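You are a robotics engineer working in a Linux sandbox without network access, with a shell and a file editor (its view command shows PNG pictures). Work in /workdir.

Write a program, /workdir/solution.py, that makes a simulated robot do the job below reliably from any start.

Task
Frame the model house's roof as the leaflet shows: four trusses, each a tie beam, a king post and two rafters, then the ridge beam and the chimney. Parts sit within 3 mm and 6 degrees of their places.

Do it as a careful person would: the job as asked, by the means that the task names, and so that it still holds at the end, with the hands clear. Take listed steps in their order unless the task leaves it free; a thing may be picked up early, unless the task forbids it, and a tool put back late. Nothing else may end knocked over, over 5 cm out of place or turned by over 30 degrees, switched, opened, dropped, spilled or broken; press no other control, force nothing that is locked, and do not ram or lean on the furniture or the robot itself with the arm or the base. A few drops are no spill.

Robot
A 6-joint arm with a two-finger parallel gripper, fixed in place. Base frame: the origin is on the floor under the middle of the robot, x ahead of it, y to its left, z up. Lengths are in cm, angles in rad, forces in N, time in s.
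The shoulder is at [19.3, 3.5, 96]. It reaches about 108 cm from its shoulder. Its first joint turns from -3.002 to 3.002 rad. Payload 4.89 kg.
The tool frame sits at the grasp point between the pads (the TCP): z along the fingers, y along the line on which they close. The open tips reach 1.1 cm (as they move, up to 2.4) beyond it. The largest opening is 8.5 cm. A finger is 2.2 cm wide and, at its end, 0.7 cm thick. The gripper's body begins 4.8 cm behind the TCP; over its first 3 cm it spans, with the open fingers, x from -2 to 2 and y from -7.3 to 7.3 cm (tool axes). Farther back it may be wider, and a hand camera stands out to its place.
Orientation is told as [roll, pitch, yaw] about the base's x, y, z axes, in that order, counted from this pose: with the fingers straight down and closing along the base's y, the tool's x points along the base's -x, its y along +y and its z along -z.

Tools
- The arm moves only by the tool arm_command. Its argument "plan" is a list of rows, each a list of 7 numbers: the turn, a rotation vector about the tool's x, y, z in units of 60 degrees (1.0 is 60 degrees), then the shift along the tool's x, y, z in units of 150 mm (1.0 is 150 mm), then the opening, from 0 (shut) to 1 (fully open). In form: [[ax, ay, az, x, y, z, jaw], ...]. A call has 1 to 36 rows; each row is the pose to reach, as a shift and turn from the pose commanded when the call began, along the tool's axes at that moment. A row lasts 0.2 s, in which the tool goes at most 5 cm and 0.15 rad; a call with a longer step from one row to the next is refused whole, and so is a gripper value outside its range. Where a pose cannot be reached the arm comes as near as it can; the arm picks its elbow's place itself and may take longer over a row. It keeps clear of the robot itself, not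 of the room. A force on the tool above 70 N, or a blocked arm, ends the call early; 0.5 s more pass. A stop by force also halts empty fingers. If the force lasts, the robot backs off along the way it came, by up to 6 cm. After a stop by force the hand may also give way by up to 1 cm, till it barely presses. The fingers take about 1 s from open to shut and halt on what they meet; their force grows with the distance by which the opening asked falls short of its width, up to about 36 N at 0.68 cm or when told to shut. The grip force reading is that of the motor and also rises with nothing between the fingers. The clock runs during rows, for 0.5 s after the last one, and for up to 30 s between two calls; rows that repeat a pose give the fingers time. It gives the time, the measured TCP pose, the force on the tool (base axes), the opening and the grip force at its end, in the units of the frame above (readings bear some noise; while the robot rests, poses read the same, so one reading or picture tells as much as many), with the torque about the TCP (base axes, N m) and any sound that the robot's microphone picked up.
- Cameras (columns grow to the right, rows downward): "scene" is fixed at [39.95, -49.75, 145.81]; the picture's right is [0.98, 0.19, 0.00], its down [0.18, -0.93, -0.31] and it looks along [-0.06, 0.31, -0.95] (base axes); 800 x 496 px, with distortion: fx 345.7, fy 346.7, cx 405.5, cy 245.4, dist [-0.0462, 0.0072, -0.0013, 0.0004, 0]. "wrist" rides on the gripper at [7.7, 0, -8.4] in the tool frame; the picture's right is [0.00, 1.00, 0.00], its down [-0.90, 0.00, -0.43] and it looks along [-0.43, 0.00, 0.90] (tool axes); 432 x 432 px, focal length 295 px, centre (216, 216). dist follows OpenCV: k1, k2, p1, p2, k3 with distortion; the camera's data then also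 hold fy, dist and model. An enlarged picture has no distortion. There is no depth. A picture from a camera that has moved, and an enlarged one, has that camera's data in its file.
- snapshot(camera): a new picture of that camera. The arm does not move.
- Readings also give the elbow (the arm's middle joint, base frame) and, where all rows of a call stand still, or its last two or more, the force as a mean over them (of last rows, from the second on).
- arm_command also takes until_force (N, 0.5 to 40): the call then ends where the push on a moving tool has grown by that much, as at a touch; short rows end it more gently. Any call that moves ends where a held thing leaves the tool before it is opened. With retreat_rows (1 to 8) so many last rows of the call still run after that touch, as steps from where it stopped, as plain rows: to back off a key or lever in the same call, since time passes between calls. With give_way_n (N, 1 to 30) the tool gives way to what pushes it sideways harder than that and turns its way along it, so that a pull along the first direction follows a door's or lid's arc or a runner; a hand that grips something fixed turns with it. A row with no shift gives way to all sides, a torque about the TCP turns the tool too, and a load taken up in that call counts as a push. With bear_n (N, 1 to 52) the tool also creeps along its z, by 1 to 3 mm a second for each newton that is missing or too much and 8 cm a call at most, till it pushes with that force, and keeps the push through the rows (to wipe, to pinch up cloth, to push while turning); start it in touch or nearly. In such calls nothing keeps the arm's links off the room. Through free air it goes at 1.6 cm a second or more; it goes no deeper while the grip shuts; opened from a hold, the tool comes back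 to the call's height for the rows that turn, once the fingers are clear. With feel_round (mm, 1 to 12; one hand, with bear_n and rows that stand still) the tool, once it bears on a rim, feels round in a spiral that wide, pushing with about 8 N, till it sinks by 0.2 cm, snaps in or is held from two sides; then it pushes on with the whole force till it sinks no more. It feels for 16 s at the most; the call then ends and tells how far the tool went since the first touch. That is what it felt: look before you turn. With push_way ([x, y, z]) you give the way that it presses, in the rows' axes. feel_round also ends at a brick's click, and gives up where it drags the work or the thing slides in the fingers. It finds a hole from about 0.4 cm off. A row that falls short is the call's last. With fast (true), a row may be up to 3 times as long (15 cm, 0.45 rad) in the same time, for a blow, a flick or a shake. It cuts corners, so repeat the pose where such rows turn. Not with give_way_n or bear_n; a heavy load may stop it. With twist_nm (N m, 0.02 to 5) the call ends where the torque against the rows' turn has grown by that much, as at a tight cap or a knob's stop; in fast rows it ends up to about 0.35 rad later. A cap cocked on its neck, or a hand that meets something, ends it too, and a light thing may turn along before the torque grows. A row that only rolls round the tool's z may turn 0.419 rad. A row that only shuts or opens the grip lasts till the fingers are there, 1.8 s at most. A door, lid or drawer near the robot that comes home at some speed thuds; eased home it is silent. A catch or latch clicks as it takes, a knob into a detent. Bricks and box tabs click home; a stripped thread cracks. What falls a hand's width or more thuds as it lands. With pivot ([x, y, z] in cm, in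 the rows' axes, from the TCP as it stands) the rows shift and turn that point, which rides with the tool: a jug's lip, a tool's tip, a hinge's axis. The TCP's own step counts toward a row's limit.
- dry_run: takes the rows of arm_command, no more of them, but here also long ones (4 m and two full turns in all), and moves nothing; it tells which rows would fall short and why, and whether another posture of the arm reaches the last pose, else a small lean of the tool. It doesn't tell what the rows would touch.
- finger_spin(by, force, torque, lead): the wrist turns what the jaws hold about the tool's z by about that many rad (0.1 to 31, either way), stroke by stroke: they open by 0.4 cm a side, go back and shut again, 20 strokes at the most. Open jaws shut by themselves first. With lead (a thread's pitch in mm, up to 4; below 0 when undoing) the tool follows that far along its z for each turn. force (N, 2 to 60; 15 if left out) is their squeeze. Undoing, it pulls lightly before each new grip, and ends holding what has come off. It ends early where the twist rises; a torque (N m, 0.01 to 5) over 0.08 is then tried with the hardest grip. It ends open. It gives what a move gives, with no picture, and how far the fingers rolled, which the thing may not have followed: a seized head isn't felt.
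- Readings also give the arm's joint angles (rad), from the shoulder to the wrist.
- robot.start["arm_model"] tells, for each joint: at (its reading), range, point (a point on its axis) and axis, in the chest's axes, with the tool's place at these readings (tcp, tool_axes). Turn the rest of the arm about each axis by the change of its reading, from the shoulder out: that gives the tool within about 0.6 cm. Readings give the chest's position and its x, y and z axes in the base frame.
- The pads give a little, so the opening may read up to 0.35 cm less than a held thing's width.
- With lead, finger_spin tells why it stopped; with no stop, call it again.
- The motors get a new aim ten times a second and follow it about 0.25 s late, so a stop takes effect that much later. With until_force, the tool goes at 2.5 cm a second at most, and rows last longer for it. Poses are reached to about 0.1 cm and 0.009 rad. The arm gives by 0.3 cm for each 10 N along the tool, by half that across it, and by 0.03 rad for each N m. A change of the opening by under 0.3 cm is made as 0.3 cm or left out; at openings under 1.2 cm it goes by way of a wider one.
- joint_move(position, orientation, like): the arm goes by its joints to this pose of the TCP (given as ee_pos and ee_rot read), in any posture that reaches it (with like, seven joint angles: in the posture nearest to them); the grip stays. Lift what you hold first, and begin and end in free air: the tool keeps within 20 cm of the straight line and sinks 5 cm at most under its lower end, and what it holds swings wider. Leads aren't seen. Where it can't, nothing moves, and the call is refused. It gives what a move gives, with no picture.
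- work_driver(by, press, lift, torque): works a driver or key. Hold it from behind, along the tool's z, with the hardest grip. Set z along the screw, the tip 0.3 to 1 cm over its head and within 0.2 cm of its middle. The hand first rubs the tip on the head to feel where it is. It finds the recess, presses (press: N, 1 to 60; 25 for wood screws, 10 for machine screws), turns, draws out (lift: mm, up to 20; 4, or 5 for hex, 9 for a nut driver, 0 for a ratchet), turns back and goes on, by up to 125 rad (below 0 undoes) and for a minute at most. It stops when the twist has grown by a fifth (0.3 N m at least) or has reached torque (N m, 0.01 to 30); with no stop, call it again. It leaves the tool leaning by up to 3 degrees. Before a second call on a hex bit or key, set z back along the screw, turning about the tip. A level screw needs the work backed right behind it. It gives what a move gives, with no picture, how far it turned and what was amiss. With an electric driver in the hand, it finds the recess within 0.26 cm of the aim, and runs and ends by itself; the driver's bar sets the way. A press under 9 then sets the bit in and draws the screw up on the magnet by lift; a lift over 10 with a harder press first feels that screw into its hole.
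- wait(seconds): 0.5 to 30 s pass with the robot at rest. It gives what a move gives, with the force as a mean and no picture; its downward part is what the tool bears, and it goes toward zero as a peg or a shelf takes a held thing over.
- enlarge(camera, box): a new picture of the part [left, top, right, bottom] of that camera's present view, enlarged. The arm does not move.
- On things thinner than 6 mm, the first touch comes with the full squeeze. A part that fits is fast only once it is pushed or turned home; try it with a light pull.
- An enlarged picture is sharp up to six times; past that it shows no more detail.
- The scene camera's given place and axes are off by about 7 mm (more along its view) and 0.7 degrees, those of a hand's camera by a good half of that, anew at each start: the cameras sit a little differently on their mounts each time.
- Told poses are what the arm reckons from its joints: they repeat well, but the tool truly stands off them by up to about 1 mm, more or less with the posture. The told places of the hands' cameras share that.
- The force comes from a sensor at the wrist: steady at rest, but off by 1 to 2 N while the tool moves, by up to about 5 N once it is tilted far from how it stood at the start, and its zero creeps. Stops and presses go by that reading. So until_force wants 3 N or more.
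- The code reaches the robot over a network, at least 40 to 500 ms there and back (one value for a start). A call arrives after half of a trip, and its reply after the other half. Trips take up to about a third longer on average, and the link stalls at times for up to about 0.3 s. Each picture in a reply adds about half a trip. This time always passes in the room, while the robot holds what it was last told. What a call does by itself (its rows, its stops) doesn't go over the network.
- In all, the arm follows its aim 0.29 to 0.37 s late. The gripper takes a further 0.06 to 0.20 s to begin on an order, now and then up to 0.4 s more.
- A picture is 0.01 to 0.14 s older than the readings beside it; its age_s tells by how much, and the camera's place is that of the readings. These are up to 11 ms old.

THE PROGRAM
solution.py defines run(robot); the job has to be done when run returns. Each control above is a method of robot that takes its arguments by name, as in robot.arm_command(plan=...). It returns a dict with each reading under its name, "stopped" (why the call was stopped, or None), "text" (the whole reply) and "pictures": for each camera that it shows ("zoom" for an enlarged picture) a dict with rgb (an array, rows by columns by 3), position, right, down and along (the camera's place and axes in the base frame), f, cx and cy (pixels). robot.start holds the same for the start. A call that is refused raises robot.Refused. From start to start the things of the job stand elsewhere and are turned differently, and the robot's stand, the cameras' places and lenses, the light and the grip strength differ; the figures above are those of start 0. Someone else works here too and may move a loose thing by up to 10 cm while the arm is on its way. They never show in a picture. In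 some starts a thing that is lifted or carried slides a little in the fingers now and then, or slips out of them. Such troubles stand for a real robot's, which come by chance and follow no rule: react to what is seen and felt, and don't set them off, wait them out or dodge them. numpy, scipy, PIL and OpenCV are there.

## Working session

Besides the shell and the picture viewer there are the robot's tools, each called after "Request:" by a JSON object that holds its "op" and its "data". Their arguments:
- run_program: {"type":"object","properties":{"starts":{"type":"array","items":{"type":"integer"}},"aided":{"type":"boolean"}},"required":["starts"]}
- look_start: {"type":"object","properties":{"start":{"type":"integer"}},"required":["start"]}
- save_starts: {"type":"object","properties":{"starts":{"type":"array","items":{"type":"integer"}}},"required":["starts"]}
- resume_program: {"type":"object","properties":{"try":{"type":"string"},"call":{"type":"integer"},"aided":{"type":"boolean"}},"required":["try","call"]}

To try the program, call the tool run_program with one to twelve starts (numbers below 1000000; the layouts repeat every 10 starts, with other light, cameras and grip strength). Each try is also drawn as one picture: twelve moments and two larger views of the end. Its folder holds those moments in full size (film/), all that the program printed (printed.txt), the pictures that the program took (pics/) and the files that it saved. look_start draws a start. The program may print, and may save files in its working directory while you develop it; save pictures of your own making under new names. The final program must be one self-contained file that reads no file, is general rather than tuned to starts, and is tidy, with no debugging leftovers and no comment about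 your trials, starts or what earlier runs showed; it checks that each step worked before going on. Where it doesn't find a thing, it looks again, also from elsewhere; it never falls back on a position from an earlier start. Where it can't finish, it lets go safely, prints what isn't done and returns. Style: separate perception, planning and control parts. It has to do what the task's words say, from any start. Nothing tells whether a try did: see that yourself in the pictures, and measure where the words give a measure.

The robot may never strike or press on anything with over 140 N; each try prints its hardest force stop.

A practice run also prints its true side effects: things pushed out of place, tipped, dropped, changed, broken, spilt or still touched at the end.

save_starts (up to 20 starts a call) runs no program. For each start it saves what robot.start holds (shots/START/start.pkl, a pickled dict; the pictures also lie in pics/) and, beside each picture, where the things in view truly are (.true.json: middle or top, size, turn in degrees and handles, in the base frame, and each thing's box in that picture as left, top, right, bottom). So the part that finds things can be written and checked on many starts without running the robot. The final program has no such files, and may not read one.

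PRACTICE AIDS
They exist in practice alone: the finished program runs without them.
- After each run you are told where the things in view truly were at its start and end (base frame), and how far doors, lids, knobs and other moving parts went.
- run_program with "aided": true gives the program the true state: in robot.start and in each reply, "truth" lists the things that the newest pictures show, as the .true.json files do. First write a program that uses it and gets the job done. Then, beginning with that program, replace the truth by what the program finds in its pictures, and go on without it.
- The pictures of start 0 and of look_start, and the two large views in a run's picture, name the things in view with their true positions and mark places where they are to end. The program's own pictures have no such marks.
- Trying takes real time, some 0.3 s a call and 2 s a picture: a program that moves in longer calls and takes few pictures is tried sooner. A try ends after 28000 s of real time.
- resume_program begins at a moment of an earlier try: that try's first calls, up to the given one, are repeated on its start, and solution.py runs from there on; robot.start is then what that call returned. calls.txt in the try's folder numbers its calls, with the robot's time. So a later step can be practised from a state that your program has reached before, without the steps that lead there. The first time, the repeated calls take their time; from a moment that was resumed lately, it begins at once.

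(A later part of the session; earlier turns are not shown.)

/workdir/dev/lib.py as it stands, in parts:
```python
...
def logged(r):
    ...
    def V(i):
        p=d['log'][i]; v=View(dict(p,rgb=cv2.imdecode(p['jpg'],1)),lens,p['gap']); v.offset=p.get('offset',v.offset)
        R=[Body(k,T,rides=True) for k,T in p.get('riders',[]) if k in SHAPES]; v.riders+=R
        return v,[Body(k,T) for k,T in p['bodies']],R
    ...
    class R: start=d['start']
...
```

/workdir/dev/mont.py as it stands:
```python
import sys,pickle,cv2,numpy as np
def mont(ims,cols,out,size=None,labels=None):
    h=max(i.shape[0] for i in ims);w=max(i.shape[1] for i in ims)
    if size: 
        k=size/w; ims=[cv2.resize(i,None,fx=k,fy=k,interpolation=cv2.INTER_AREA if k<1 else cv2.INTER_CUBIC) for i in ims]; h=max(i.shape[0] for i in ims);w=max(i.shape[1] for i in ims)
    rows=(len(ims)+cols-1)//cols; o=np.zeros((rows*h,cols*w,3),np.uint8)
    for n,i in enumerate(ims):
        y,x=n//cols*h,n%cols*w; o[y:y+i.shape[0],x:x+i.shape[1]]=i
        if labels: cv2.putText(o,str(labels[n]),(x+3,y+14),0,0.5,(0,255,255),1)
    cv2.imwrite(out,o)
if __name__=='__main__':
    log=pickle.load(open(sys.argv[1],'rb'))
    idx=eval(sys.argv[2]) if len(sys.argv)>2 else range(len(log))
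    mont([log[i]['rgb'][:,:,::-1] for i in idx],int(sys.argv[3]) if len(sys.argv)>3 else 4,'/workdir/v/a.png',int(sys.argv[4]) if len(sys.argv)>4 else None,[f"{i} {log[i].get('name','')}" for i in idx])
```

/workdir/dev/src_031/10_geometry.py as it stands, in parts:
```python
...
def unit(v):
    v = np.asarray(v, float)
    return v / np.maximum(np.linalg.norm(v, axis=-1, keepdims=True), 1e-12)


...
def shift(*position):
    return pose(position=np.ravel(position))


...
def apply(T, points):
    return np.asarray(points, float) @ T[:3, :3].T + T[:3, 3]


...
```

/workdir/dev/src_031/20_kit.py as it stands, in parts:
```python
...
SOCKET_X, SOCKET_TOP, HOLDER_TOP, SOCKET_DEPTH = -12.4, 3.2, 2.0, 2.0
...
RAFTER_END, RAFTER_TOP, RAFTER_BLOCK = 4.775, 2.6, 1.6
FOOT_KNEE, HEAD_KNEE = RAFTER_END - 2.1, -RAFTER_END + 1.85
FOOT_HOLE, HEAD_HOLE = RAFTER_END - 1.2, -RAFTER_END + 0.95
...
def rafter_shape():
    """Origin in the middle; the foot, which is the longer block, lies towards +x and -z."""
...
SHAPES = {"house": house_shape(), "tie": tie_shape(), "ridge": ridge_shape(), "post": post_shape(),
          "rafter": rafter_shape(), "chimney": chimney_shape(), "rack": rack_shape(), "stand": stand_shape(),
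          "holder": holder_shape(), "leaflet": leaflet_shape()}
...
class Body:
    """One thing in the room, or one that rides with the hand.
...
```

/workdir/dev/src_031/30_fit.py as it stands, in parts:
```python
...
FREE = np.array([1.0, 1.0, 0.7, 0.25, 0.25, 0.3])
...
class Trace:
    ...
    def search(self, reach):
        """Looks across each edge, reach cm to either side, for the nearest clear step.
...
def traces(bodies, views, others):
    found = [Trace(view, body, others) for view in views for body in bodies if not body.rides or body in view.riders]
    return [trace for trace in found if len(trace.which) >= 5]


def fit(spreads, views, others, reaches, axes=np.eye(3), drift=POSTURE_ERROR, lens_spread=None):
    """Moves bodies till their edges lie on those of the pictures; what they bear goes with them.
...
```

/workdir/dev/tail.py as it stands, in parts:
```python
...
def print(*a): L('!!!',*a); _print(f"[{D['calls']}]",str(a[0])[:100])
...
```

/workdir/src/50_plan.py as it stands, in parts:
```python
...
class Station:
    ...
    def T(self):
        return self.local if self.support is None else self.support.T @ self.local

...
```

View /workdir/v/a.png

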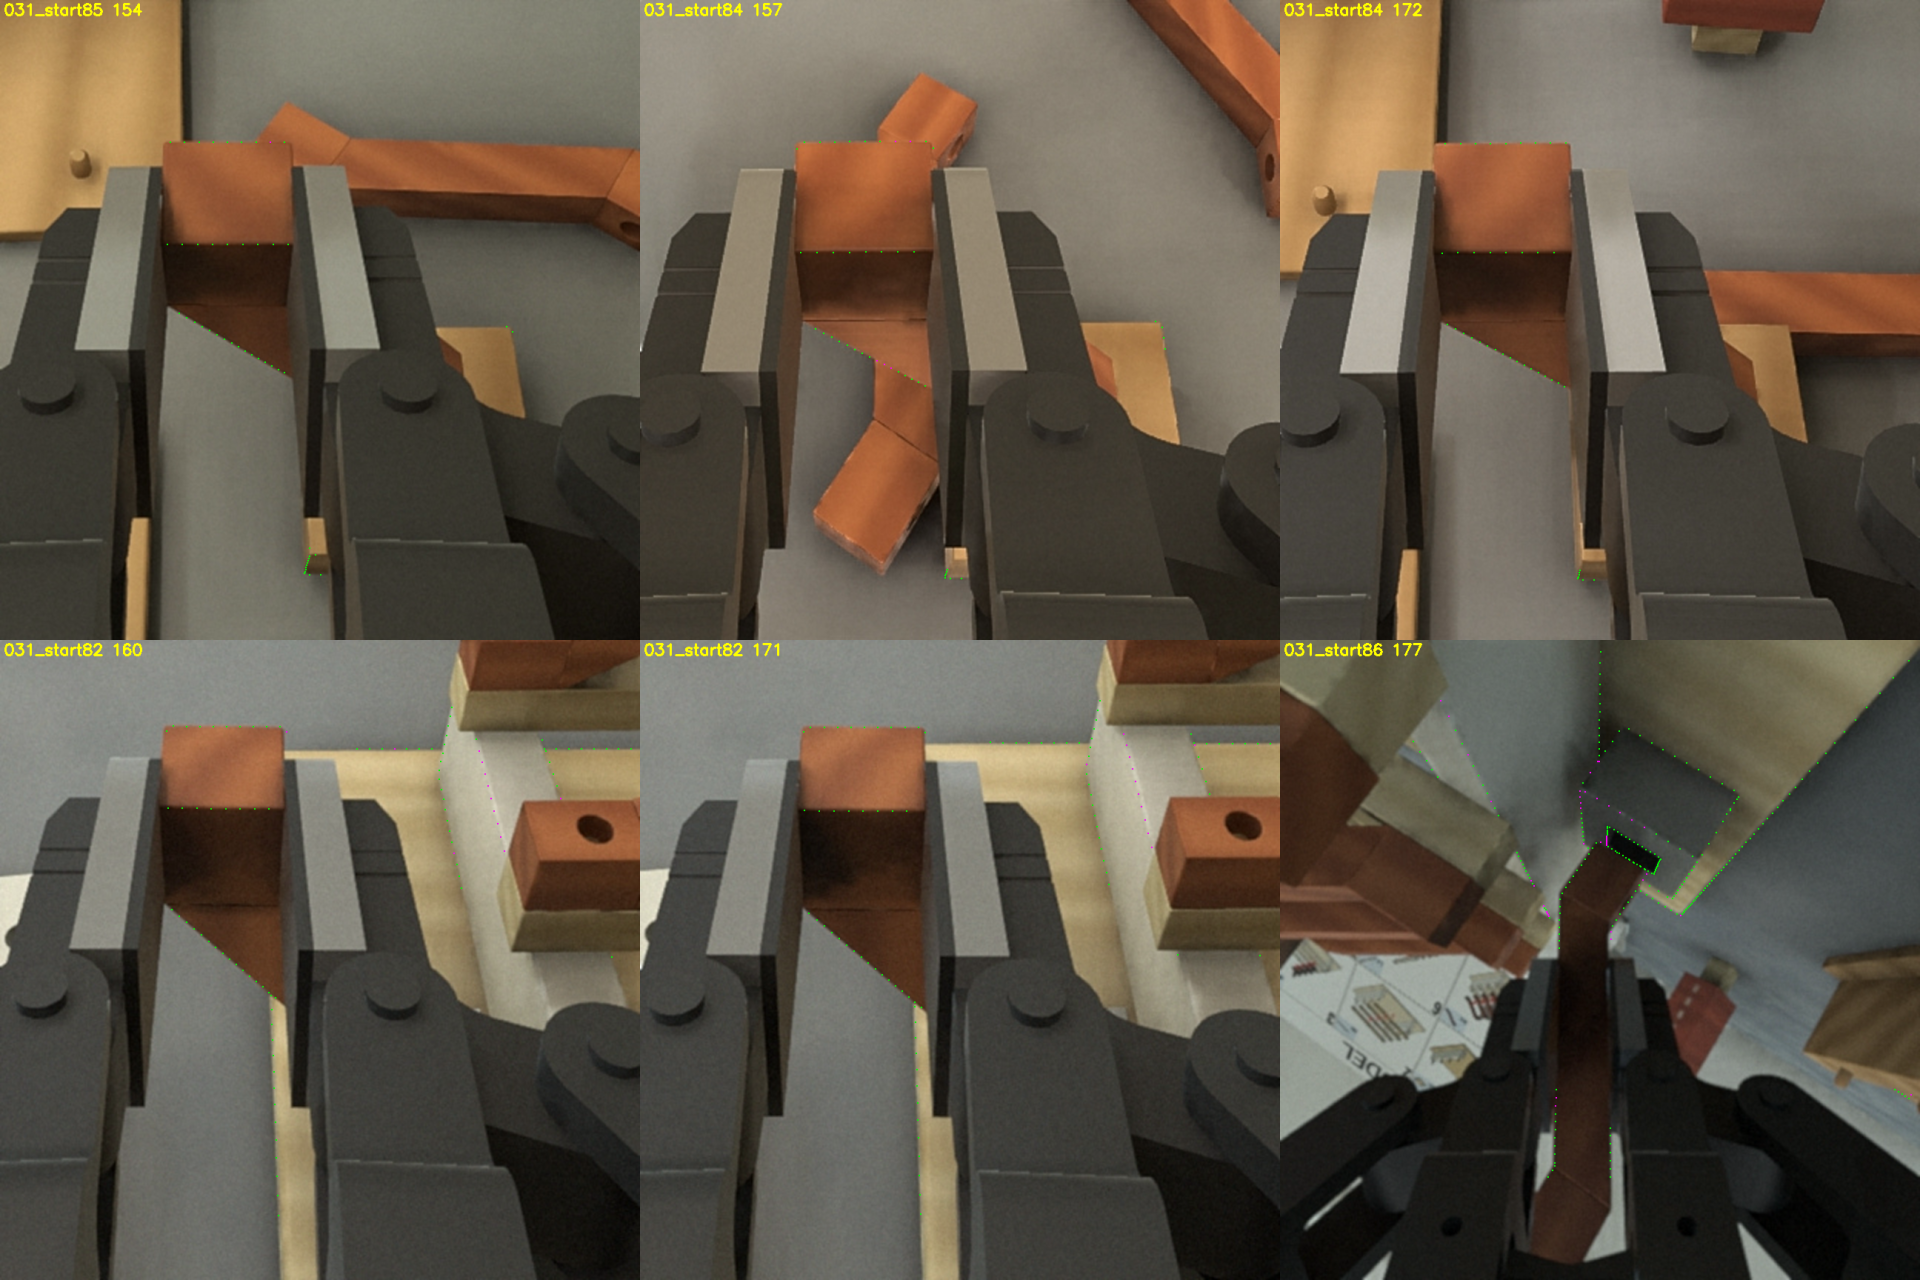

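```bash
cd /workdir/dev && export OMP_NUM_THREADS=1 OPENBLAS_NUM_THREADS=1 && cat > t11.py <<'E'
from lib import *
import re,os
rows=[]
for r in sorted(glob.glob('/workdir/runs/02[1-6]_*')+glob.glob('/workdir/runs/03[1-9]_*')):
    if not os.path.exists(r+'/log.txt'): continue
    L=open(r+'/log.txt').read().split('\n'); d=None; gap=None
    for i,l in enumerate(L):
        m=re.search(r'grip 0 gap ([\d.]+)',l)
        if m: gap=float(m[1])
        if re.search(r'PUT (holder|house)$',l):
            j=i+1; presses=[]; pics=[]
            while j<len(L) and not re.search(r'grip|!!!|PUT',L[j]):
                m=re.search(r'press .*short \[(.*)\]',L[j])
                if m: presses.append(float(m[1].split()[2]))
                m=re.search(r'sight pic (\d+)',L[j])
                if m: pics.append(int(m[1]))
                j+=1
            if not presses or j>=len(L): continue
            ok='grip' in L[j]
            if d is None: d,V=logged(os.path.basename(r))
            p=d['log'][pics[-1]]; R=[(k,T) for k,T in p.get('riders',[]) if k in SHAPES]
            if not R or R[0][0]!='rafter': continue
            sup=[T for k,T in p['bodies'] if k==l.split()[-1]][0]
            fl=sup@(shift(0,0,0) if 'holder' in l else shift(SOCKET_X,0,SOCKET_TOP-SOCKET_DEPTH)); T=R[0][1]
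            ends=[apply(T,(s*RAFTER_END,0,-s*1.8)) for s in (1,-1)]; e=min(ends,key=lambda e:e[2])
            tool=p['tool']; ac=unit(tool[:3,1]*(1,1,0)); al=np.cross(ac,Z); off=e+p.get('offset',0)-fl[:3,3]
            side=np.sign((e-tool[:3,3])@ac)
            rows.append((os.path.basename(r),pics[-1],l.split()[-1],gap,len(presses)-ok,ok,off@al,off@ac,side,np.degrees(np.arccos(-tool[2,2])),tool[2,0]))
pickle.dump(rows,open('t11.pkl','wb'))
for name,f in (('1.4',lambda r:1.3<r[3]<1.5),('1.6',lambda r:r[3]>1.5)):
  for sup in ('holder','house'):
    S=[r for r in rows if f(r) and r[2]==sup]; n=np.array([r[4] for r in S])
    print(name,sup,len(S),'first',(n==1).mean().round(2),'<=4',(n<=4).mean().round(2),'failed',sum(not r[5] for r in S))
for r in rows:
    if r[3]>1.5: print(r[0],r[1],r[2],r[4],r[5],'along %.2f across %.2f side %d lean %.0f camz %.2f'%r[6:])
E
python3 t11.py
```

```text
1.4 holder 135 first 0.84 <=4 0.98 failed 4
1.4 house 64 first 0.48 <=4 0.78 failed 13
1.6 holder 143 first 0.71 <=4 0.9 failed 6
1.6 house 46 first 0.37 <=4 0.78 failed 4
021_start50 120 holder 1 True along -0.01 across -0.04 side -1 lean 60 camz -0.87
021_start51 94 holder 1 True along 0.04 across -0.03 side -1 lean 0 camz -0.00
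021_start51 104 holder 1 True along 0.02 across -0.02 side -1 lean 60 camz -0.87
021_start51 144 holder 1 True along 0.03 across -0.03 side -1 lean 61 camz -0.87
021_start51 166 holder 1 True along 0.07 across 0.03 side 1 lean 1 camz -0.01
021_start52 99 holder 1 True along 0.01 across 0.08 side 1 lean 60 camz 0.87
021_start52 118 holder 1 True along -0.05 across 0.05 side 1 lean 60 camz 0.86
021_start52 133 house 1 True along 0.24 across -0.04 side -1 lean 75 camz -0.97
021_start52 156 house 1 True along -0.02 across 0.12 side 1 lean 74 camz 0.96
021_start52 175 holder 1 True along 0.04 across 0.06 side 1 lean 60 camz 0.86
021_start53 108 holder 1 True along 0.05 across 0.05 side 1 lean 60 camz 0.87
021_start53 134 holder 1 True along 0.07 across 0.02 side 1 lean 60 camz 0.87
021_start53 152 holder 1 True along 0.01 across 0.04 side 1 lean 60 camz 0.87
021_start53 171 house 2 True along 0.03 across 0.02 side -1 lean 46 camz -0.72
021_start54 82 holder 1 True along 0.05 across 0.07 side 1 lean 60 camz 0.86
021_start54 94 holder 1 True along 0.04 across 0.03 side 1 lean 60 camz 0.87
021_start54 145 holder 1 True along 0.03 across 0.04 side 1 lean 60 camz 0.87
021_start54 185 house 8 False along -0.33 across 0.06 side -1 lean 72 camz -0.95
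021_start54 192 house 3 True along 0.05 across -0.09 side -1 lean 73 camz -0.96
021_start55 121 house 8 False along -0.56 across 0.50 side -1 lean 63 camz -0.89
021_start55 127 holder 3 False along 0.02 across 0.01 side -1 lean 77 camz -0.97
021_start56 80 holder 1 True along 0.06 across 0.03 side 1 lean 60 camz 0.87
021_start56 99 holder 1 True along -0.07 across -0.07 side 1 lean 60 camz 0.86
021_start56 115 holder 1 True along -0.02 across 0.01 side 1 lean 60 camz -0.87
021_start56 130 holder 1 True along 0.03 across 0.12 side 1 lean 60 camz 0.86
021_start56 147 house 5 True along -0.04 across -0.08 side -1 lean 70 camz -0.94
021_start56 187 holder 2 True along 0.04 across 0.01 side 1 lean 61 camz -0.87
021_start56 208 house 5 True along 0.00 across -0.07 side -1 lean 73 camz -0.96
021_start57 130 holder 1 True along -0.05 across -0.00 side 1 lean 60 camz 0.86
021_start57 177 holder 6 False along -0.26 across 0.35 side 1 lean 46 camz 0.72
021_start57 183 house 1 True along 0.05 across -0.14 side 1 lean 45 camz 0.71
021_start57 247 house 3 True along 0.03 across 0.04 side 1 lean 75 camz 0.97
021_start58 134 holder 1 True along 0.08 across 0.05 side 1 lean 71 camz 0.94
021_start59 117 house 1 True along 0.00 across 0.05 side 1 lean 60 camz 0.86
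021_start59 129 holder 2 True along -0.04 across 0.11 side 1 lean 60 camz 0.87
021_start59 137 holder 1 True along 0.02 across -0.02 side 1 lean 44 camz 0.69
021_start59 144 holder 1 True along 0.04 across 0.03 side 1 lean 60 camz 0.86
021_start59 152 holder 1 True along 0.00 across -0.08 side 1 lean 44 camz 0.69
021_start59 206 house 1 True along 0.10 across -0.03 side -1 lean 60 camz -0.87
023_start53 98 holder 1 False along 0.03 across -0.38 side 1 lean 60 camz 0.87
023_start53 104 holder 1 True along 0.03 across 0.01 side 1 lean 60 camz 0.87
023_start53 114 holder 1 True along 0.04 across 0.05 side 1 lean 60 camz 0.86
023_start53 127 holder 1 True along -0.07 across 0.01 side 1 lean 60 camz 0.87
023_start53 141 holder 3 True along 0.09 across 0.04 side 1 lean 60 camz 0.87
023_start53 177 holder 5 True along -0.11 across 0.02 side 1 lean 60 camz 0.87
023_start54 99 holder 1 True along 0.03 across 0.02 side 1 lean 60 camz 0.86
023_start54 111 holder 1 True along 0.06 across 0.05 side 1 lean 60 camz 0.87
023_start54 125 holder 1 True along 0.01 across 0.02 side 1 lean 60 camz 0.87
023_start54 144 holder 1 True along -0.03 across 0.07 side 1 lean 60 camz 0.87
023_start54 167 house 7 True along 0.11 across -0.08 side -1 lean 74 camz -0.96
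023_start54 181 holder 1 True along 0.03 across 0.03 side 1 lean 59 camz 0.86
023_start55 160 holder 9 True along 0.19 across 0.17 side 1 lean 60 camz 0.87
023_start55 194 house 1 True along 0.02 across 0.01 side -1 lean 0 camz -0.00
023_start55 199 holder 1 True along -0.03 across -0.01 side -1 lean 0 camz -0.00
023_start55 206 house 2 True along -0.03 across -0.03 side -1 lean 0 camz 0.00
023_start55 214 holder 5 True along 0.12 across -0.06 side -1 lean 0 camz -0.00
023_start55 219 house 1 True along -0.00 across -0.01 side -1 lean 0 camz 0.00
023_start55 224 holder 1 True along -0.01 across 0.02 side 1 lean 1 camz 0.00
023_start55 231 house 3 True along 0.03 across 0.01 side -1 lean 0 camz -0.00
023_start55 238 holder 2 True along 0.00 across -0.01 side -1 lean 1 camz -0.01
023_start55 245 house 2 True along 0.00 across -0.05 side -1 lean 1 camz -0.01
023_start55 250 holder 1 True along -0.02 across -0.06 side -1 lean 1 camz -0.00
023_start55 257 house 2 True along -0.05 across -0.01 side -1 lean 0 camz -0.00
023_start55 265 holder 5 True along 0.08 across -0.10 side -1 lean 1 camz -0.01
023_start55 272 house 2 True along -0.08 across -0.03 side -1 lean 1 camz -0.01
023_start55 277 holder 1 True along 0.10 across 0.03 side 1 lean 1 camz -0.01
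023_start55 282 house 1 True along -0.02 across -0.05 side -1 lean 0 camz -0.01
023_start55 287 holder 1 True along -0.02 across 0.04 side 1 lean 0 camz -0.00
023_start55 292 house 1 True along 0.07 across -0.01 side -1 lean 1 camz -0.02
023_start55 297 holder 1 True along 0.09 across -0.05 side -1 lean 1 camz -0.00
023_start55 302 house 1 True along 0.02 across -0.02 side -1 lean 0 camz -0.00
023_start55 307 holder 1 True along -0.07 across -0.01 side 1 lean 0 camz -0.00
023_start55 312 house 1 True along 0.06 across 0.01 side -1 lean 0 camz -0.00
023_start55 317 holder 1 True along -0.00 across 0.02 side 1 lean 1 camz 0.00
023_start55 322 house 1 True along 0.02 across 0.00 side -1 lean 0 camz 0.00
023_start55 327 holder 1 True along 0.03 across 0.00 side -1 lean 0 camz -0.00
023_start55 334 house 2 True along 0.07 across -0.03 side -1 lean 1 camz -0.01
023_start55 342 holder 5 True along 0.03 across -0.05 side -1 lean 1 camz -0.01
023_start55 349 house 4 True along -0.05 across -0.05 side -1 lean 0 camz -0.00
023_start55 354 holder 1 True along -0.01 across 0.04 side 1 lean 0 camz -0.00
023_start55 361 house 2 True along 0.05 across 0.00 side -1 lean 0 camz -0.00
023_start55 366 holder 1 True along -0.01 across 0.05 side 1 lean 1 camz -0.00
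023_start55 371 house 1 True along 0.04 across 0.02 side -1 lean 0 camz -0.00
023_start55 376 holder 1 True along 0.06 across -0.03 side -1 lean 1 camz -0.01
023_start55 381 house 1 True along -0.05 across -0.06 side -1 lean 0 camz 0.00
023_start55 386 holder 1 True along 0.03 across -0.01 side 1 lean 1 camz -0.01
023_start55 391 house 1 True along -0.03 across -0.03 side -1 lean 0 camz 0.00
023_start58 97 holder 3 True along 0.08 across 0.12 side 1 lean 75 camz 0.97
023_start59 102 house 1 True along -0.04 across 0.06 side 1 lean 60 camz 0.87
023_start59 114 holder 3 True along 0.02 across 0.08 side 1 lean 60 camz 0.86
023_start59 128 house 16 False along -0.52 across -0.06 side 1 lean 29 camz 0.49
023_start59 131 holder 1 True along 0.02 across -0.01 side 1 lean 30 camz 0.49
023_start60 133 holder 1 True along 0.00 across -0.01 side -1 lean 60 camz -0.87
023_start61 99 holder 2 True along -0.02 across -0.04 side -1 lean 0 camz -0.00
023_start61 109 holder 1 True along 0.04 across -0.03 side -1 lean 60 camz -0.87
023_start61 144 holder 1 True along 0.00 across -0.04 side -1 lean 60 camz -0.87
023_start61 164 holder 1 True along 0.07 across -0.03 side -1 lean 60 camz -0.87
023_start62 97 holder 1 True along -0.02 across 0.06 side 1 lean 60 camz 0.87
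023_start62 102 holder 1 True along -0.01 across -0.00 side -1 lean 15 camz 0.25
023_start62 129 holder 2 True along -0.12 across 0.06 side 1 lean 60 camz 0.87
023_start62 148 house 1 True along -0.04 across 0.09 side 1 lean 75 camz 0.96
023_start62 172 holder 2 True along 0.02 across -0.05 side -1 lean 15 camz 0.26
023_start62 190 house 6 True along -0.28 across 0.09 side 1 lean 75 camz 0.97
023_start62 195 holder 1 True along -0.00 across -0.01 side -1 lean 15 camz 0.26
023_start66 76 holder 1 True along -0.12 across 0.05 side 1 lean 60 camz 0.86
023_start66 95 holder 1 True along -0.14 across 0.03 side 1 lean 60 camz 0.86
023_start66 109 holder 1 True along -0.11 across 0.08 side 1 lean 60 camz 0.87
023_start66 136 holder 1 True along -0.03 across 0.07 side 1 lean 60 camz 0.86
023_start66 150 holder 1 True along -0.00 across 0.10 side 1 lean 60 camz 0.86
023_start66 166 house 2 True along -0.10 across -0.05 side -1 lean 73 camz -0.96
026_start70 412 holder 1 True along 0.01 across 0.03 side 1 lean 60 camz 0.87
026_start70 422 holder 1 True along -0.04 across 0.06 side 1 lean 60 camz 0.87
026_start70 443 holder 2 True along -0.11 across 0.05 side 1 lean 60 camz 0.87
026_start70 457 holder 1 True along -0.03 across 0.00 side 1 lean 56 camz 0.83
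026_start70 471 holder 1 True along -0.03 across 0.01 side 1 lean 58 camz 0.85
026_start70 485 holder 1 True along -0.02 across 0.02 side 1 lean 57 camz 0.84
026_start71 102 holder 1 True along 0.03 across -0.02 side -1 lean 60 camz -0.87
026_start71 107 holder 1 True along 0.05 across -0.02 side -1 lean 0 camz -0.01
026_start71 117 holder 1 True along 0.04 across -0.02 side -1 lean 60 camz -0.87
026_start71 154 holder 1 True along -0.06 across -0.01 side -1 lean 60 camz -0.87
026_start72 153 holder 13 True along 0.14 across 0.16 side 1 lean 61 camz 0.87
026_start72 178 holder 3 True along -0.05 across 0.10 side 1 lean 58 camz 0.85
026_start72 203 house 8 True along -0.37 across 0.06 side 1 lean 75 camz 0.96
026_start72 226 house 3 True along -0.10 across 0.09 side 1 lean 74 camz 0.96
026_start72 247 house 3 True along -0.08 across 0.11 side 1 lean 75 camz 0.97
026_start74 82 holder 4 True along -0.08 across -0.02 side 1 lean 60 camz 0.87
026_start74 94 holder 1 True along -0.02 across 0.02 side 1 lean 56 camz 0.83
026_start74 108 holder 1 True along -0.03 across 0.02 side 1 lean 60 camz 0.86
026_start74 152 holder 1 True along -0.01 across 0.01 side 1 lean 60 camz 0.87
026_start74 170 house 2 True along 0.03 across -0.08 side -1 lean 75 camz 0.97
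026_start74 187 holder 1 True along -0.03 across -0.02 side -1 lean 60 camz -0.87
026_start75 157 holder 3 True along -0.08 across 0.14 side 1 lean 61 camz 0.87
026_start76 103 holder 2 True along -0.19 across 0.07 side 1 lean 60 camz 0.87
026_start76 120 holder 1 True along 0.03 across 0.04 side 1 lean 57 camz 0.84
026_start76 135 holder 1 True along -0.04 across 0.08 side 1 lean 60 camz 0.87
026_start76 147 holder 1 True along 0.01 across 0.00 side 1 lean 63 camz -0.89
026_start76 179 holder 2 True along 0.06 across 0.11 side 1 lean 61 camz 0.87
026_start76 210 holder 1 True along 0.02 across 0.10 side 1 lean 60 camz 0.86
026_start78 89 holder 3 True along -0.04 across -0.04 side 1 lean 76 camz 0.97
026_start78 168 holder 3 True along 0.01 across 0.08 side 1 lean 75 camz 0.97
026_start78 184 holder 2 True along 0.05 across 0.03 side 1 lean 75 camz 0.96
026_start79 126 house 3 True along -0.12 across -0.03 side 1 lean 60 camz 0.87
026_start79 136 holder 1 True along -0.08 across 0.05 side 1 lean 60 camz 0.86
026_start79 141 holder 1 True along -0.09 across 0.02 side 1 lean 30 camz 0.50
026_start79 266 holder 1 True along -0.08 across -0.02 side 1 lean 60 camz 0.86
026_start79 273 holder 3 True along -0.09 across 0.09 side 1 lean 30 camz 0.51
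031_start80 138 holder 1 True along -0.01 across -0.01 side -1 lean 60 camz -0.87
031_start81 93 holder 1 True along -0.00 across -0.03 side -1 lean 0 camz 0.00
031_start81 103 holder 1 True along 0.08 across -0.02 side -1 lean 60 camz -0.87
031_start81 155 holder 1 True along -0.08 across -0.01 side -1 lean 60 camz -0.87
031_start81 170 holder 1 True along -0.03 across -0.01 side -1 lean 60 camz -0.87
031_start82 103 holder 3 True along -0.05 across 0.08 side 1 lean 61 camz 0.87
031_start82 140 holder 2 True along 0.01 across 0.07 side 1 lean 60 camz 0.86
031_start82 167 house 16 False along -0.64 across 0.01 side 1 lean 74 camz 0.96
031_start82 172 house 3 True along -0.03 across 0.08 side 1 lean 74 camz 0.96
031_start83 113 holder 1 True along -0.09 across 0.05 side 1 lean 60 camz 0.86
031_start83 123 holder 1 True along -0.09 across 0.02 side 1 lean 60 camz 0.86
031_start83 138 holder 3 True along -0.10 across 0.16 side 1 lean 60 camz 0.87
031_start83 157 holder 1 True along -0.10 across 0.05 side 1 lean 60 camz 0.87
031_start84 87 holder 3 True along 0.01 across 0.02 side 1 lean 59 camz 0.86
031_start84 103 holder 6 True along -0.16 across 0.08 side 1 lean 60 camz 0.87
031_start84 119 holder 2 True along 0.00 across 0.03 side 1 lean 60 camz 0.86
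031_start84 142 holder 7 True along -0.12 across 0.04 side 1 lean 60 camz 0.87
031_start84 164 holder 16 False along -0.65 across -0.15 side 1 lean 60 camz 0.86
031_start84 173 holder 9 True along 0.12 across 0.08 side 1 lean 60 camz 0.87
031_start84 209 holder 1 True along 0.04 across 0.00 side -1 lean 61 camz -0.87
031_start85 163 holder 16 False along -0.67 across -0.15 side 1 lean 60 camz 0.87
031_start85 174 holder 16 False along -0.61 across -0.08 side 1 lean 60 camz 0.87
031_start85 183 house 9 True along 0.24 across 0.14 side 1 lean 60 camz 0.87
031_start85 188 holder 1 True along 0.02 across -0.00 side 1 lean 1 camz -0.02
031_start86 82 holder 1 True along -0.06 across -0.07 side 1 lean 60 camz 0.87
031_start86 101 holder 1 True along -0.12 across 0.00 side 1 lean 60 camz 0.87
031_start86 115 holder 1 True along -0.08 across 0.01 side 1 lean 60 camz 0.87
031_start86 132 holder 1 True along -0.14 across 0.09 side 1 lean 60 camz 0.87
031_start86 160 holder 1 True along -0.02 across 0.05 side 1 lean 60 camz 0.86
031_start86 193 holder 1 True along -0.11 across 0.03 side 1 lean 60 camz 0.87
031_start87 165 holder 12 True along -0.11 across 0.14 side 1 lean 61 camz 0.87
031_start87 183 house 3 True along -0.07 across 0.05 side 1 lean 75 camz 0.97
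031_start88 84 holder 3 True along -0.05 across 0.11 side 1 lean 75 camz 0.97
031_start88 112 holder 2 True along 0.00 across 0.05 side 1 lean 75 camz 0.97
031_start88 141 holder 1 True along -0.03 across -0.04 side 1 lean 74 camz 0.96
031_start88 155 holder 1 True along 0.03 across 0.06 side 1 lean 75 camz 0.96
031_start88 169 holder 1 True along -0.00 across 0.08 side 1 lean 75 camz 0.96
031_start88 185 holder 2 True along -0.06 across -0.03 side -1 lean 75 camz 0.96
031_start89 112 house 4 True along -0.01 across 0.02 side 1 lean 60 camz 0.87
031_start89 122 holder 1 True along -0.04 across 0.12 side 1 lean 60 camz 0.87
031_start89 127 holder 1 True along 0.01 across 0.03 side 1 lean 30 camz 0.50
031_start89 170 holder 1 True along -0.03 across 0.05 side 1 lean 60 camz 0.86
031_start89 175 holder 1 True along -0.08 across 0.01 side 1 lean 30 camz 0.50
```

```bash
cd /workdir/dev && export OMP_NUM_THREADS=1 OPENBLAS_NUM_THREADS=1 && python3 -c "
import json,glob
f=sorted(glob.glob('/workdir/shots/*/pics/*scene*.true.json'))[0]
d=json.load(open(f)); d=d if isinstance(d,list) else d.get('things',d)
print([ (t['name'],t.get('size')) for t in d][:16])"; cat > t12.py <<'E'
from lib import *
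import re,os
sets=[]
for r in sorted(glob.glob('/workdir/runs/031_*')):
    L=open(r+'/log.txt').read(); d,V=logged(os.path.basename(r))
    for m in list(re.finditer(r'examine pic (\d+) rafter True (0\.9\d) \w+ \[([^\]]*)\]',L))[:5]:
        i=int(m[1]); p=np.array(m[3].split(),float); v1,B,_=V(i); v0=V(i-1)[0]
        b=min(B,key=lambda b:np.linalg.norm(b.T[:3,3]-p)); sets.append(([v0,v1],B,b,[v0.offset,v1.offset]))
print(len(sets))
G=globals(); base={k:G[k] for k in ('RAFTER_END','RAFTER_TOP','RAFTER_BLOCK')}
def score(**kw):
    G.update(base); G.update(kw)
    G.update(FOOT_KNEE=RAFTER_END-kw.get('fk',2.1),HEAD_KNEE=-RAFTER_END+kw.get('hk',1.85),FOOT_HOLE=RAFTER_END-kw.get('fh',1.2),HEAD_HOLE=-RAFTER_END+kw.get('hh',.95))
    sh=rafter_shape(); tot=n=0
    for vs,B,b,offs in sets:
        for v,o in zip(vs,offs): v.offset=o
        t=Body('rafter',b.T,sh); O=[x for x in B if x is not b]
        fit({t:FREE},vs,O,(.15,.1,.1))
        for tr in traces([t],vs,O):
            tr.search(.12); w=tr.length*tr.clarity; e=(tr.miss/tr.scale)**2
            tot+=(w*np.minimum(e,.07**2)).sum(); n+=w.sum()
    return round(float(np.sqrt(tot/n)*1000),2)
for top in (2.525,2.55,2.575,2.6,2.625): print('top',top,[score(RAFTER_TOP=top,RAFTER_BLOCK=b) for b in (1.55,1.6,1.65)],flush=True)
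E
python3 t12.py
```

```text
[('model house', [26.5, 23.0, 7.7]), ('rafter', [9.5, 1.4, 5.2]), ('rafter', [9.5, 1.4, 5.2]), ('rafter', [9.5, 1.4, 5.2]), ('rafter', [9.5, 1.4, 5.2]), ('rafter', [9.5, 1.4, 5.2]), ('rafter', [9.5, 1.4, 5.2]), ('rafter', [9.5, 1.4, 5.2]), ('rafter', [9.5, 1.4, 5.2]), ('tie beam', [20.8, 1.4, 1.4]), ('king post', [5.4, 1.4, 9.8]), ('tie beam', [20.8, 1.4, 1.4]), ('king post', [5.4, 1.4, 9.8]), ('tie beam', [20.8, 1.4, 1.4]), ('king post', [5.4, 1.4, 9.8]), ('tie beam', [20.8, 1.4, 1.4])]
47
top 2.525 [16.22, 16.22, 16.22]
top 2.55 [16.22, 16.22, 16.22]
top 2.575 [16.22, 16.22, 16.22]
top 2.6 [16.22, 16.22, 16.22]
top 2.625 [16.22, 16.22, 16.22]
```

```bash
cd /workdir/dev && export OMP_NUM_THREADS=1 OPENBLAS_NUM_THREADS=1 && sed -i "1s/.*/exec(open('\/workdir\/dev\/lib.py').read())/" t12.py && python3 t12.py
```

```text
47
top 2.525 [20.56, 18.97, 30.1]
top 2.55 [21.0, 17.56, 27.33]
top 2.575 [21.9, 16.61, 25.12]
top 2.6 [23.25, 16.22, 23.21]
top 2.625 [24.99, 16.52, 21.52]
```

```bash
cd /workdir && dev/lg 031_start80 108 126 200; echo; dev/lg 031_start82 770 790 200; echo; dev/lg 031_start85 104 120 200; echo;  dev/lg 031_start85 826 842 200; dev/lg 031_start84 600 607
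```

```text
[108] grip 3.0 gap 2.99 0.1 F [0.5, 0.1, 0.2]
[110] follow pic 45 tie True 0.92 False [60.43 -11.71 79.88][-0.1 -0.4 -89.9] moved [-0.01 0.02 0.04][0. -0.2 -0.]
[110] ENTER tie beam 2 True [0. 0.01 0.05][-0.1 -0.4 0.2]
[110] route tie [66.1 -42.4 74.6] 4.2 [(1.4, 3.0, 'house', 'lean 0 camz 0.00')] 0.5s
[110] TAKE tie [66.11 -42.44 74.62][0. 0. -177.6] tip [-1.7 0. -0.2] lean 0 camz 0.00
[114] follow pic 46 tie True 0.97 True [66.02 -42.4 74.62][0. -0. -177.5] moved [0.09 -0.04 0.][-0. -0. 0.]
[116] grip 0 gap 0.0 19.7 F [0.4, 0.0, 0.3]
[117] grip 3.0 gap 2.99 0.1 F [0.2, 0.3, 0.4]
[122] examine pic 48 tie True 0.99 False [68.47 -37.55 74.69][-1. 0.1 4.] moved [-2.66 -4.74 0.07][-1. 0.1 -178.5]
[122] !!! Trying again: the fingers did not close on a tie.
[122] route tie [68.5 -37.5 74.7] 4.1 [(1.4, 3.0, 'house', 'lean 0 camz 0.00')] 0.3s
[122] TAKE tie [68.47 -37.55 74.69][-1. 0.1 4.] tip [-1.7 0. -0.2] lean 1 camz 0.00
[124] follow pic 49 tie True 0.98 False [68.48 -37.53 74.69][-0.7 0.1 4.] moved [0.01 0.02 0.][0.3 0. 0.]
[126] grip 0 gap 1.4 24.6 F [-0.1, -0.4, 0.0]

[773] ROOF house 0.73 [0. 0.04] [0.71, 0.54, 0.54, 0.62, 0.72, 0.7, 0.7, 0.7, 0.87, 0.85, 0.84, 0.85, 0.8, 0.84, 0.8, 0.83]
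[773] route ridge [36.5 29.7 74.8] 4.2 [(1.5, 3.1, 'house', 'lean 0 camz -0.00')] 2.2s
[773] TAKE ridge [36.47 29.71 74.81][-0. 0. 142.] tip [-2. 0. -0.2] lean 0 camz 0.00
[776] follow pic 231 ridge True 0.79 True [36.48 29.7 74.81][-0. 0. 142.] moved [-0.02 0. -0.][-0. 0. -0.]
[782] tell_apart 0 -> 11 
[782] examine pic 233 ridge True 0.77 False [30.71 33.08 75.3][-1. 2.5 142.2] moved [6.63 0.89 0.49][-1. 2.5 0.2]
[782] !!! Trying again: the fingers met something on their way to a ridge.
[782] route ridge [30.7 33.1 75.3] 4.1 [(1.5, 3.1, 'house', 'lean 0 camz -0.00')] 0.2s
[782] TAKE ridge [30.71 33.08 75.3][-1. 2.5 142.2] tip [-2. 0. -0.2] lean 3 camz 0.04
[784] follow pic 234 ridge True 0.84 False [30.73 33.06 75.26][-1.1 2.3 142.2] moved [-0.03 0. -0.04][-0. -0.3 0.]
[786] grip 0 gap 1.48 31.0 F [0.4, 0.9, 0.4]
[787] PUT ridge beam
[789] sight pic 235 load 0.88 slid [-0.17 0.58] -1.5 house 0.62 [-0.02 0.] off [0.05 0.18 3.8] [1.4 -0.1 0.1]

[104] follow pic 37 tie True 0.94 False [63. 45.13 79.96][-0. -0.2 133.6] moved [0.03 0.02 0.16][-0. -0. 0.2]
[104] ENTER tie beam 3 True [0.03 -0.04 0.04][-0.1 -0.3 -0.1]
[104] route tie [101.3 18.2 74.7] 4.8 [(1.4, 3.0, 'house', 'lean 15 camz 0.26')] 0.3s
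[104] TAKE tie [101.26 18.15 74.72][-0. -0. 37.3] tip [-1.7 0. 0.] lean 15 camz 0.26
[108] follow pic 38 tie True 0.84 True [101.23 18.13 74.72][-0. 0. 37.4] moved [-0.04 -0. 0.][-0. 0. 0.1]
[114] examine pic 40 tie True 0.92 False [93.41 15.2 74.88][0.8 0.3 37.9] moved [-7.99 2.43 0.16][0.8 0.3 0.5]
[114] !!! Trying again: the fingers met something on their way to a tie.
[114] route tie [93.4 15.2 74.9] 4.1 [(1.4, 3.0, 'house', 'lean 0 camz 0.00')] 0.3s
[114] TAKE tie [93.41 15.2 74.88][0.8 0.3 37.9] tip [-1.7 0. -0.2] lean 1 camz 0.01
[116] follow pic 41 tie True 0.90 False [93.43 15.23 74.84][0.8 0.3 37.8] moved [0.04 0.01 -0.04][-0. -0.1 -0.]
[118] grip 0 gap 1.4 40.3 F [0.2, 0.6, 0.0]
[119] PUT tie beam 4

[829] ROOF house 0.76 [0.04 0.03] [0.7, 0.61, 0.67, 0.69, 0.68, 0.58, 0.59, 0.71, 0.86, 0.85, 0.87, 0.82, 0.83, 0.86, 0.87, 0.9, 0.81]
[829] route chimney [73.1 57.1 80.5] 5.6 [(4.0, 5.6, 'house', 'lean 0 camz 0.00')] 2.2s
[829] TAKE chimney [73.11 57.07 74.02][-0. -0. 72.6] tip [0. 0. 10.9] lean 0 camz 0.00
[831] follow pic 242 chimney True 0.65 True [73.03 56.9 74.02][-0. -0. 70.8] moved [-0.19 0.02 0.][0. -0. -1.8]
[835] examine pic 244 chimney True 0.89 False [73.09 57. 74.08][0.1 -0.1 71.1] moved [0.11 -0.03 0.07][0.1 -0.1 0.3]
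[835] !!! Trying again: a chimney is not where it was.
[835] route chimney [73.1 57. 80.6] 5.7 [(3.2, 4.8, 'house', 'lean 0 camz 0.00')] 0.4s
[835] TAKE chimney [73.09 57. 74.08][0.1 -0.1 71.1] tip [0. -0. 11.] lean 0 camz 0.00
[837] follow pic 245 chimney True 0.89 False [73.12 56.99 74.06][0.2 -0.1 71.] moved [0. -0.02 -0.02][0. -0. -0.1]
[839] grip 0 gap 3.17 40.5 F [0.6, 2.2, -1.7]
[840] PUT chimney
[842] sight pic 246 load 0.94 slid [-0.03 0.02] 0.2 house 0.87 [-0.03 0.06] off [0.03 -0.11 15.32] [-0.2 -0.4 -0.2]
[600] PUT holder
[607] examine pic 178 holder True 0.95 True [43.38 77.89 73.99][-0. -0. 135.2] moved [0.04 -0.03 0.][-0. -0. -0.]
[607] !!! Trying again: the holder may have moved.
[607] route rafter [33.2 79.7 83.3] 7.3 [(1.4, 0.0, 'holder', 'lean 1 camz -0.01'), (1.4, 3.0, 'house', 'lean 60 camz 0.87')] 0.3s
[607] PUT holder
```

```bash
cd /workdir && python3 -c "
import cv2
print(cv2.imread('runs/031_start80/film.png').shape, cv2.imread('runs/031_start80/film/11_1177s.png').shape)"; ls runs/031_start80/pics | head -3; ls runs/031_start80/pics | wc -l; cat dev/seat.py
```

```text
(1000, 1280, 3) (400, 640, 3)
000_scene.json
000_scene.png
000_wrist.json
388
import re,glob,sys,collections,numpy as np
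S=collections.defaultdict(list); F=collections.defaultdict(list)
vec=lambda s:np.array(list(map(float,s.split())))
for f in sorted(sum([glob.glob(f'/workdir/runs/{r}_start*/log.txt') for r in sys.argv[1:]],[])):
    L=open(f).read().split('\n'); put=None; run=f.split('/')[-2]
    for i,l in enumerate(L):
        m=re.search(r"route rafter .*\[\((\S+), \S+, 'house', 'lean (\d+) camz (\S+)'\)\]",l)
        if m: gr=(m[1],int(round(int(m[2])/15)*15)*(1 if float(m[3])>=0 else -1))
        m=re.search(r'PUT (.*)',l)
        if m: put=m[1]; P=[]; first=True
        m=re.search(r'press (\w+) twist (\S+) dF \[(.*?)\] short \[(.*?)\]',l)
        if m: P.append((m[1],float(m[2]),vec(m[3]),vec(m[4])))
        m=re.search(r'sight .*slid \[(.*?)\] (\S+) .* off +\[(.*?)\] \[(.*?)\]',l)
        if m and put and P and put not in('house','holder','None'):
            off=vec(m[3]); ok=len(P)>1 and off[2]<.25 and 'grip' in L[i+1]; k=put.split()[0]
            F[k,ok].append((P[0][2][2],P[0][3][2],P[0][1]))
            if k=='rafter' and first:
                sg=-1 if 'chimney' in put else 1
                S[gr].append((run[-2:],ok,sg*off[0],sg*off[1],off[2]))
            P=[]; first=False
for k,v in sorted(F.items()):
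    v=np.array(v); print(k,len(v),'dFz',np.percentile(v[:,0],(0,10,50,90,97,100)).round(1),'short',np.percentile(v[:,1],(0,50,90,100)).round(2),'twist',np.percentile(v[:,2],(50,90,100)).round(2))
for g,v in sorted(S.items()):
    ok=np.array([x[2:] for x in v if x[1]]).reshape(-1,3)
    print(g,len(ok),'/',len(v),'outward,side,z',ok.mean(0).round(3),ok.std(0).round(3),'failed in',[x[0] for x in v if not x[1]])
```

View /workdir/runs/031_start87/film.png

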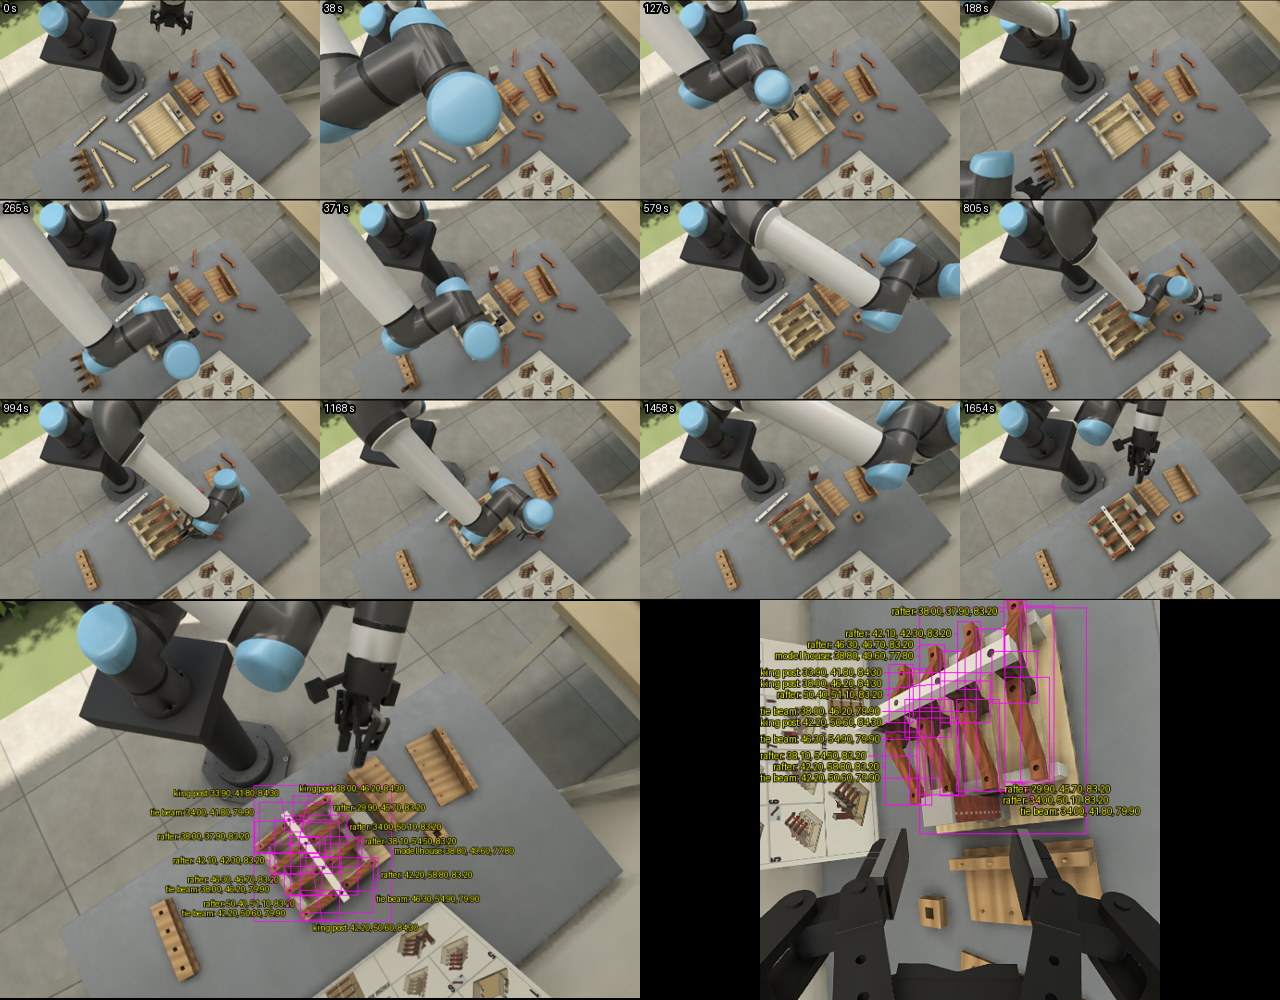

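```bash
cd /workdir; ls runs/*/leaf*.jpg v/ | head -30; cd dev; python3 - <<'E'
exec(open('/workdir/dev/lib.py').read())
ims=[];lab=[]
for s in (80,81,82,83):
    d,V=logged(f'031_start{s}')
    for i in (-3,-2,-1):
        ims.append(V(i)[0].rgb[:,:,::-1].copy()); lab.append(str(s))
mont(ims,4,'/workdir/v/a.png',None,lab)
E
```

```text
runs/021_start50/leaf0.jpg
runs/021_start50/leaf1.jpg
runs/021_start50/leaf2.jpg
runs/021_start50/leaf3.jpg
runs/021_start51/leaf0.jpg
runs/021_start51/leaf1.jpg
runs/021_start51/leaf2.jpg
runs/021_start51/leaf3.jpg
runs/021_start56/leaf0.jpg
runs/021_start56/leaf1.jpg
runs/021_start56/leaf2.jpg
runs/021_start56/leaf3.jpg

v/:
a.png
a50.png
a56.png
b.png
```

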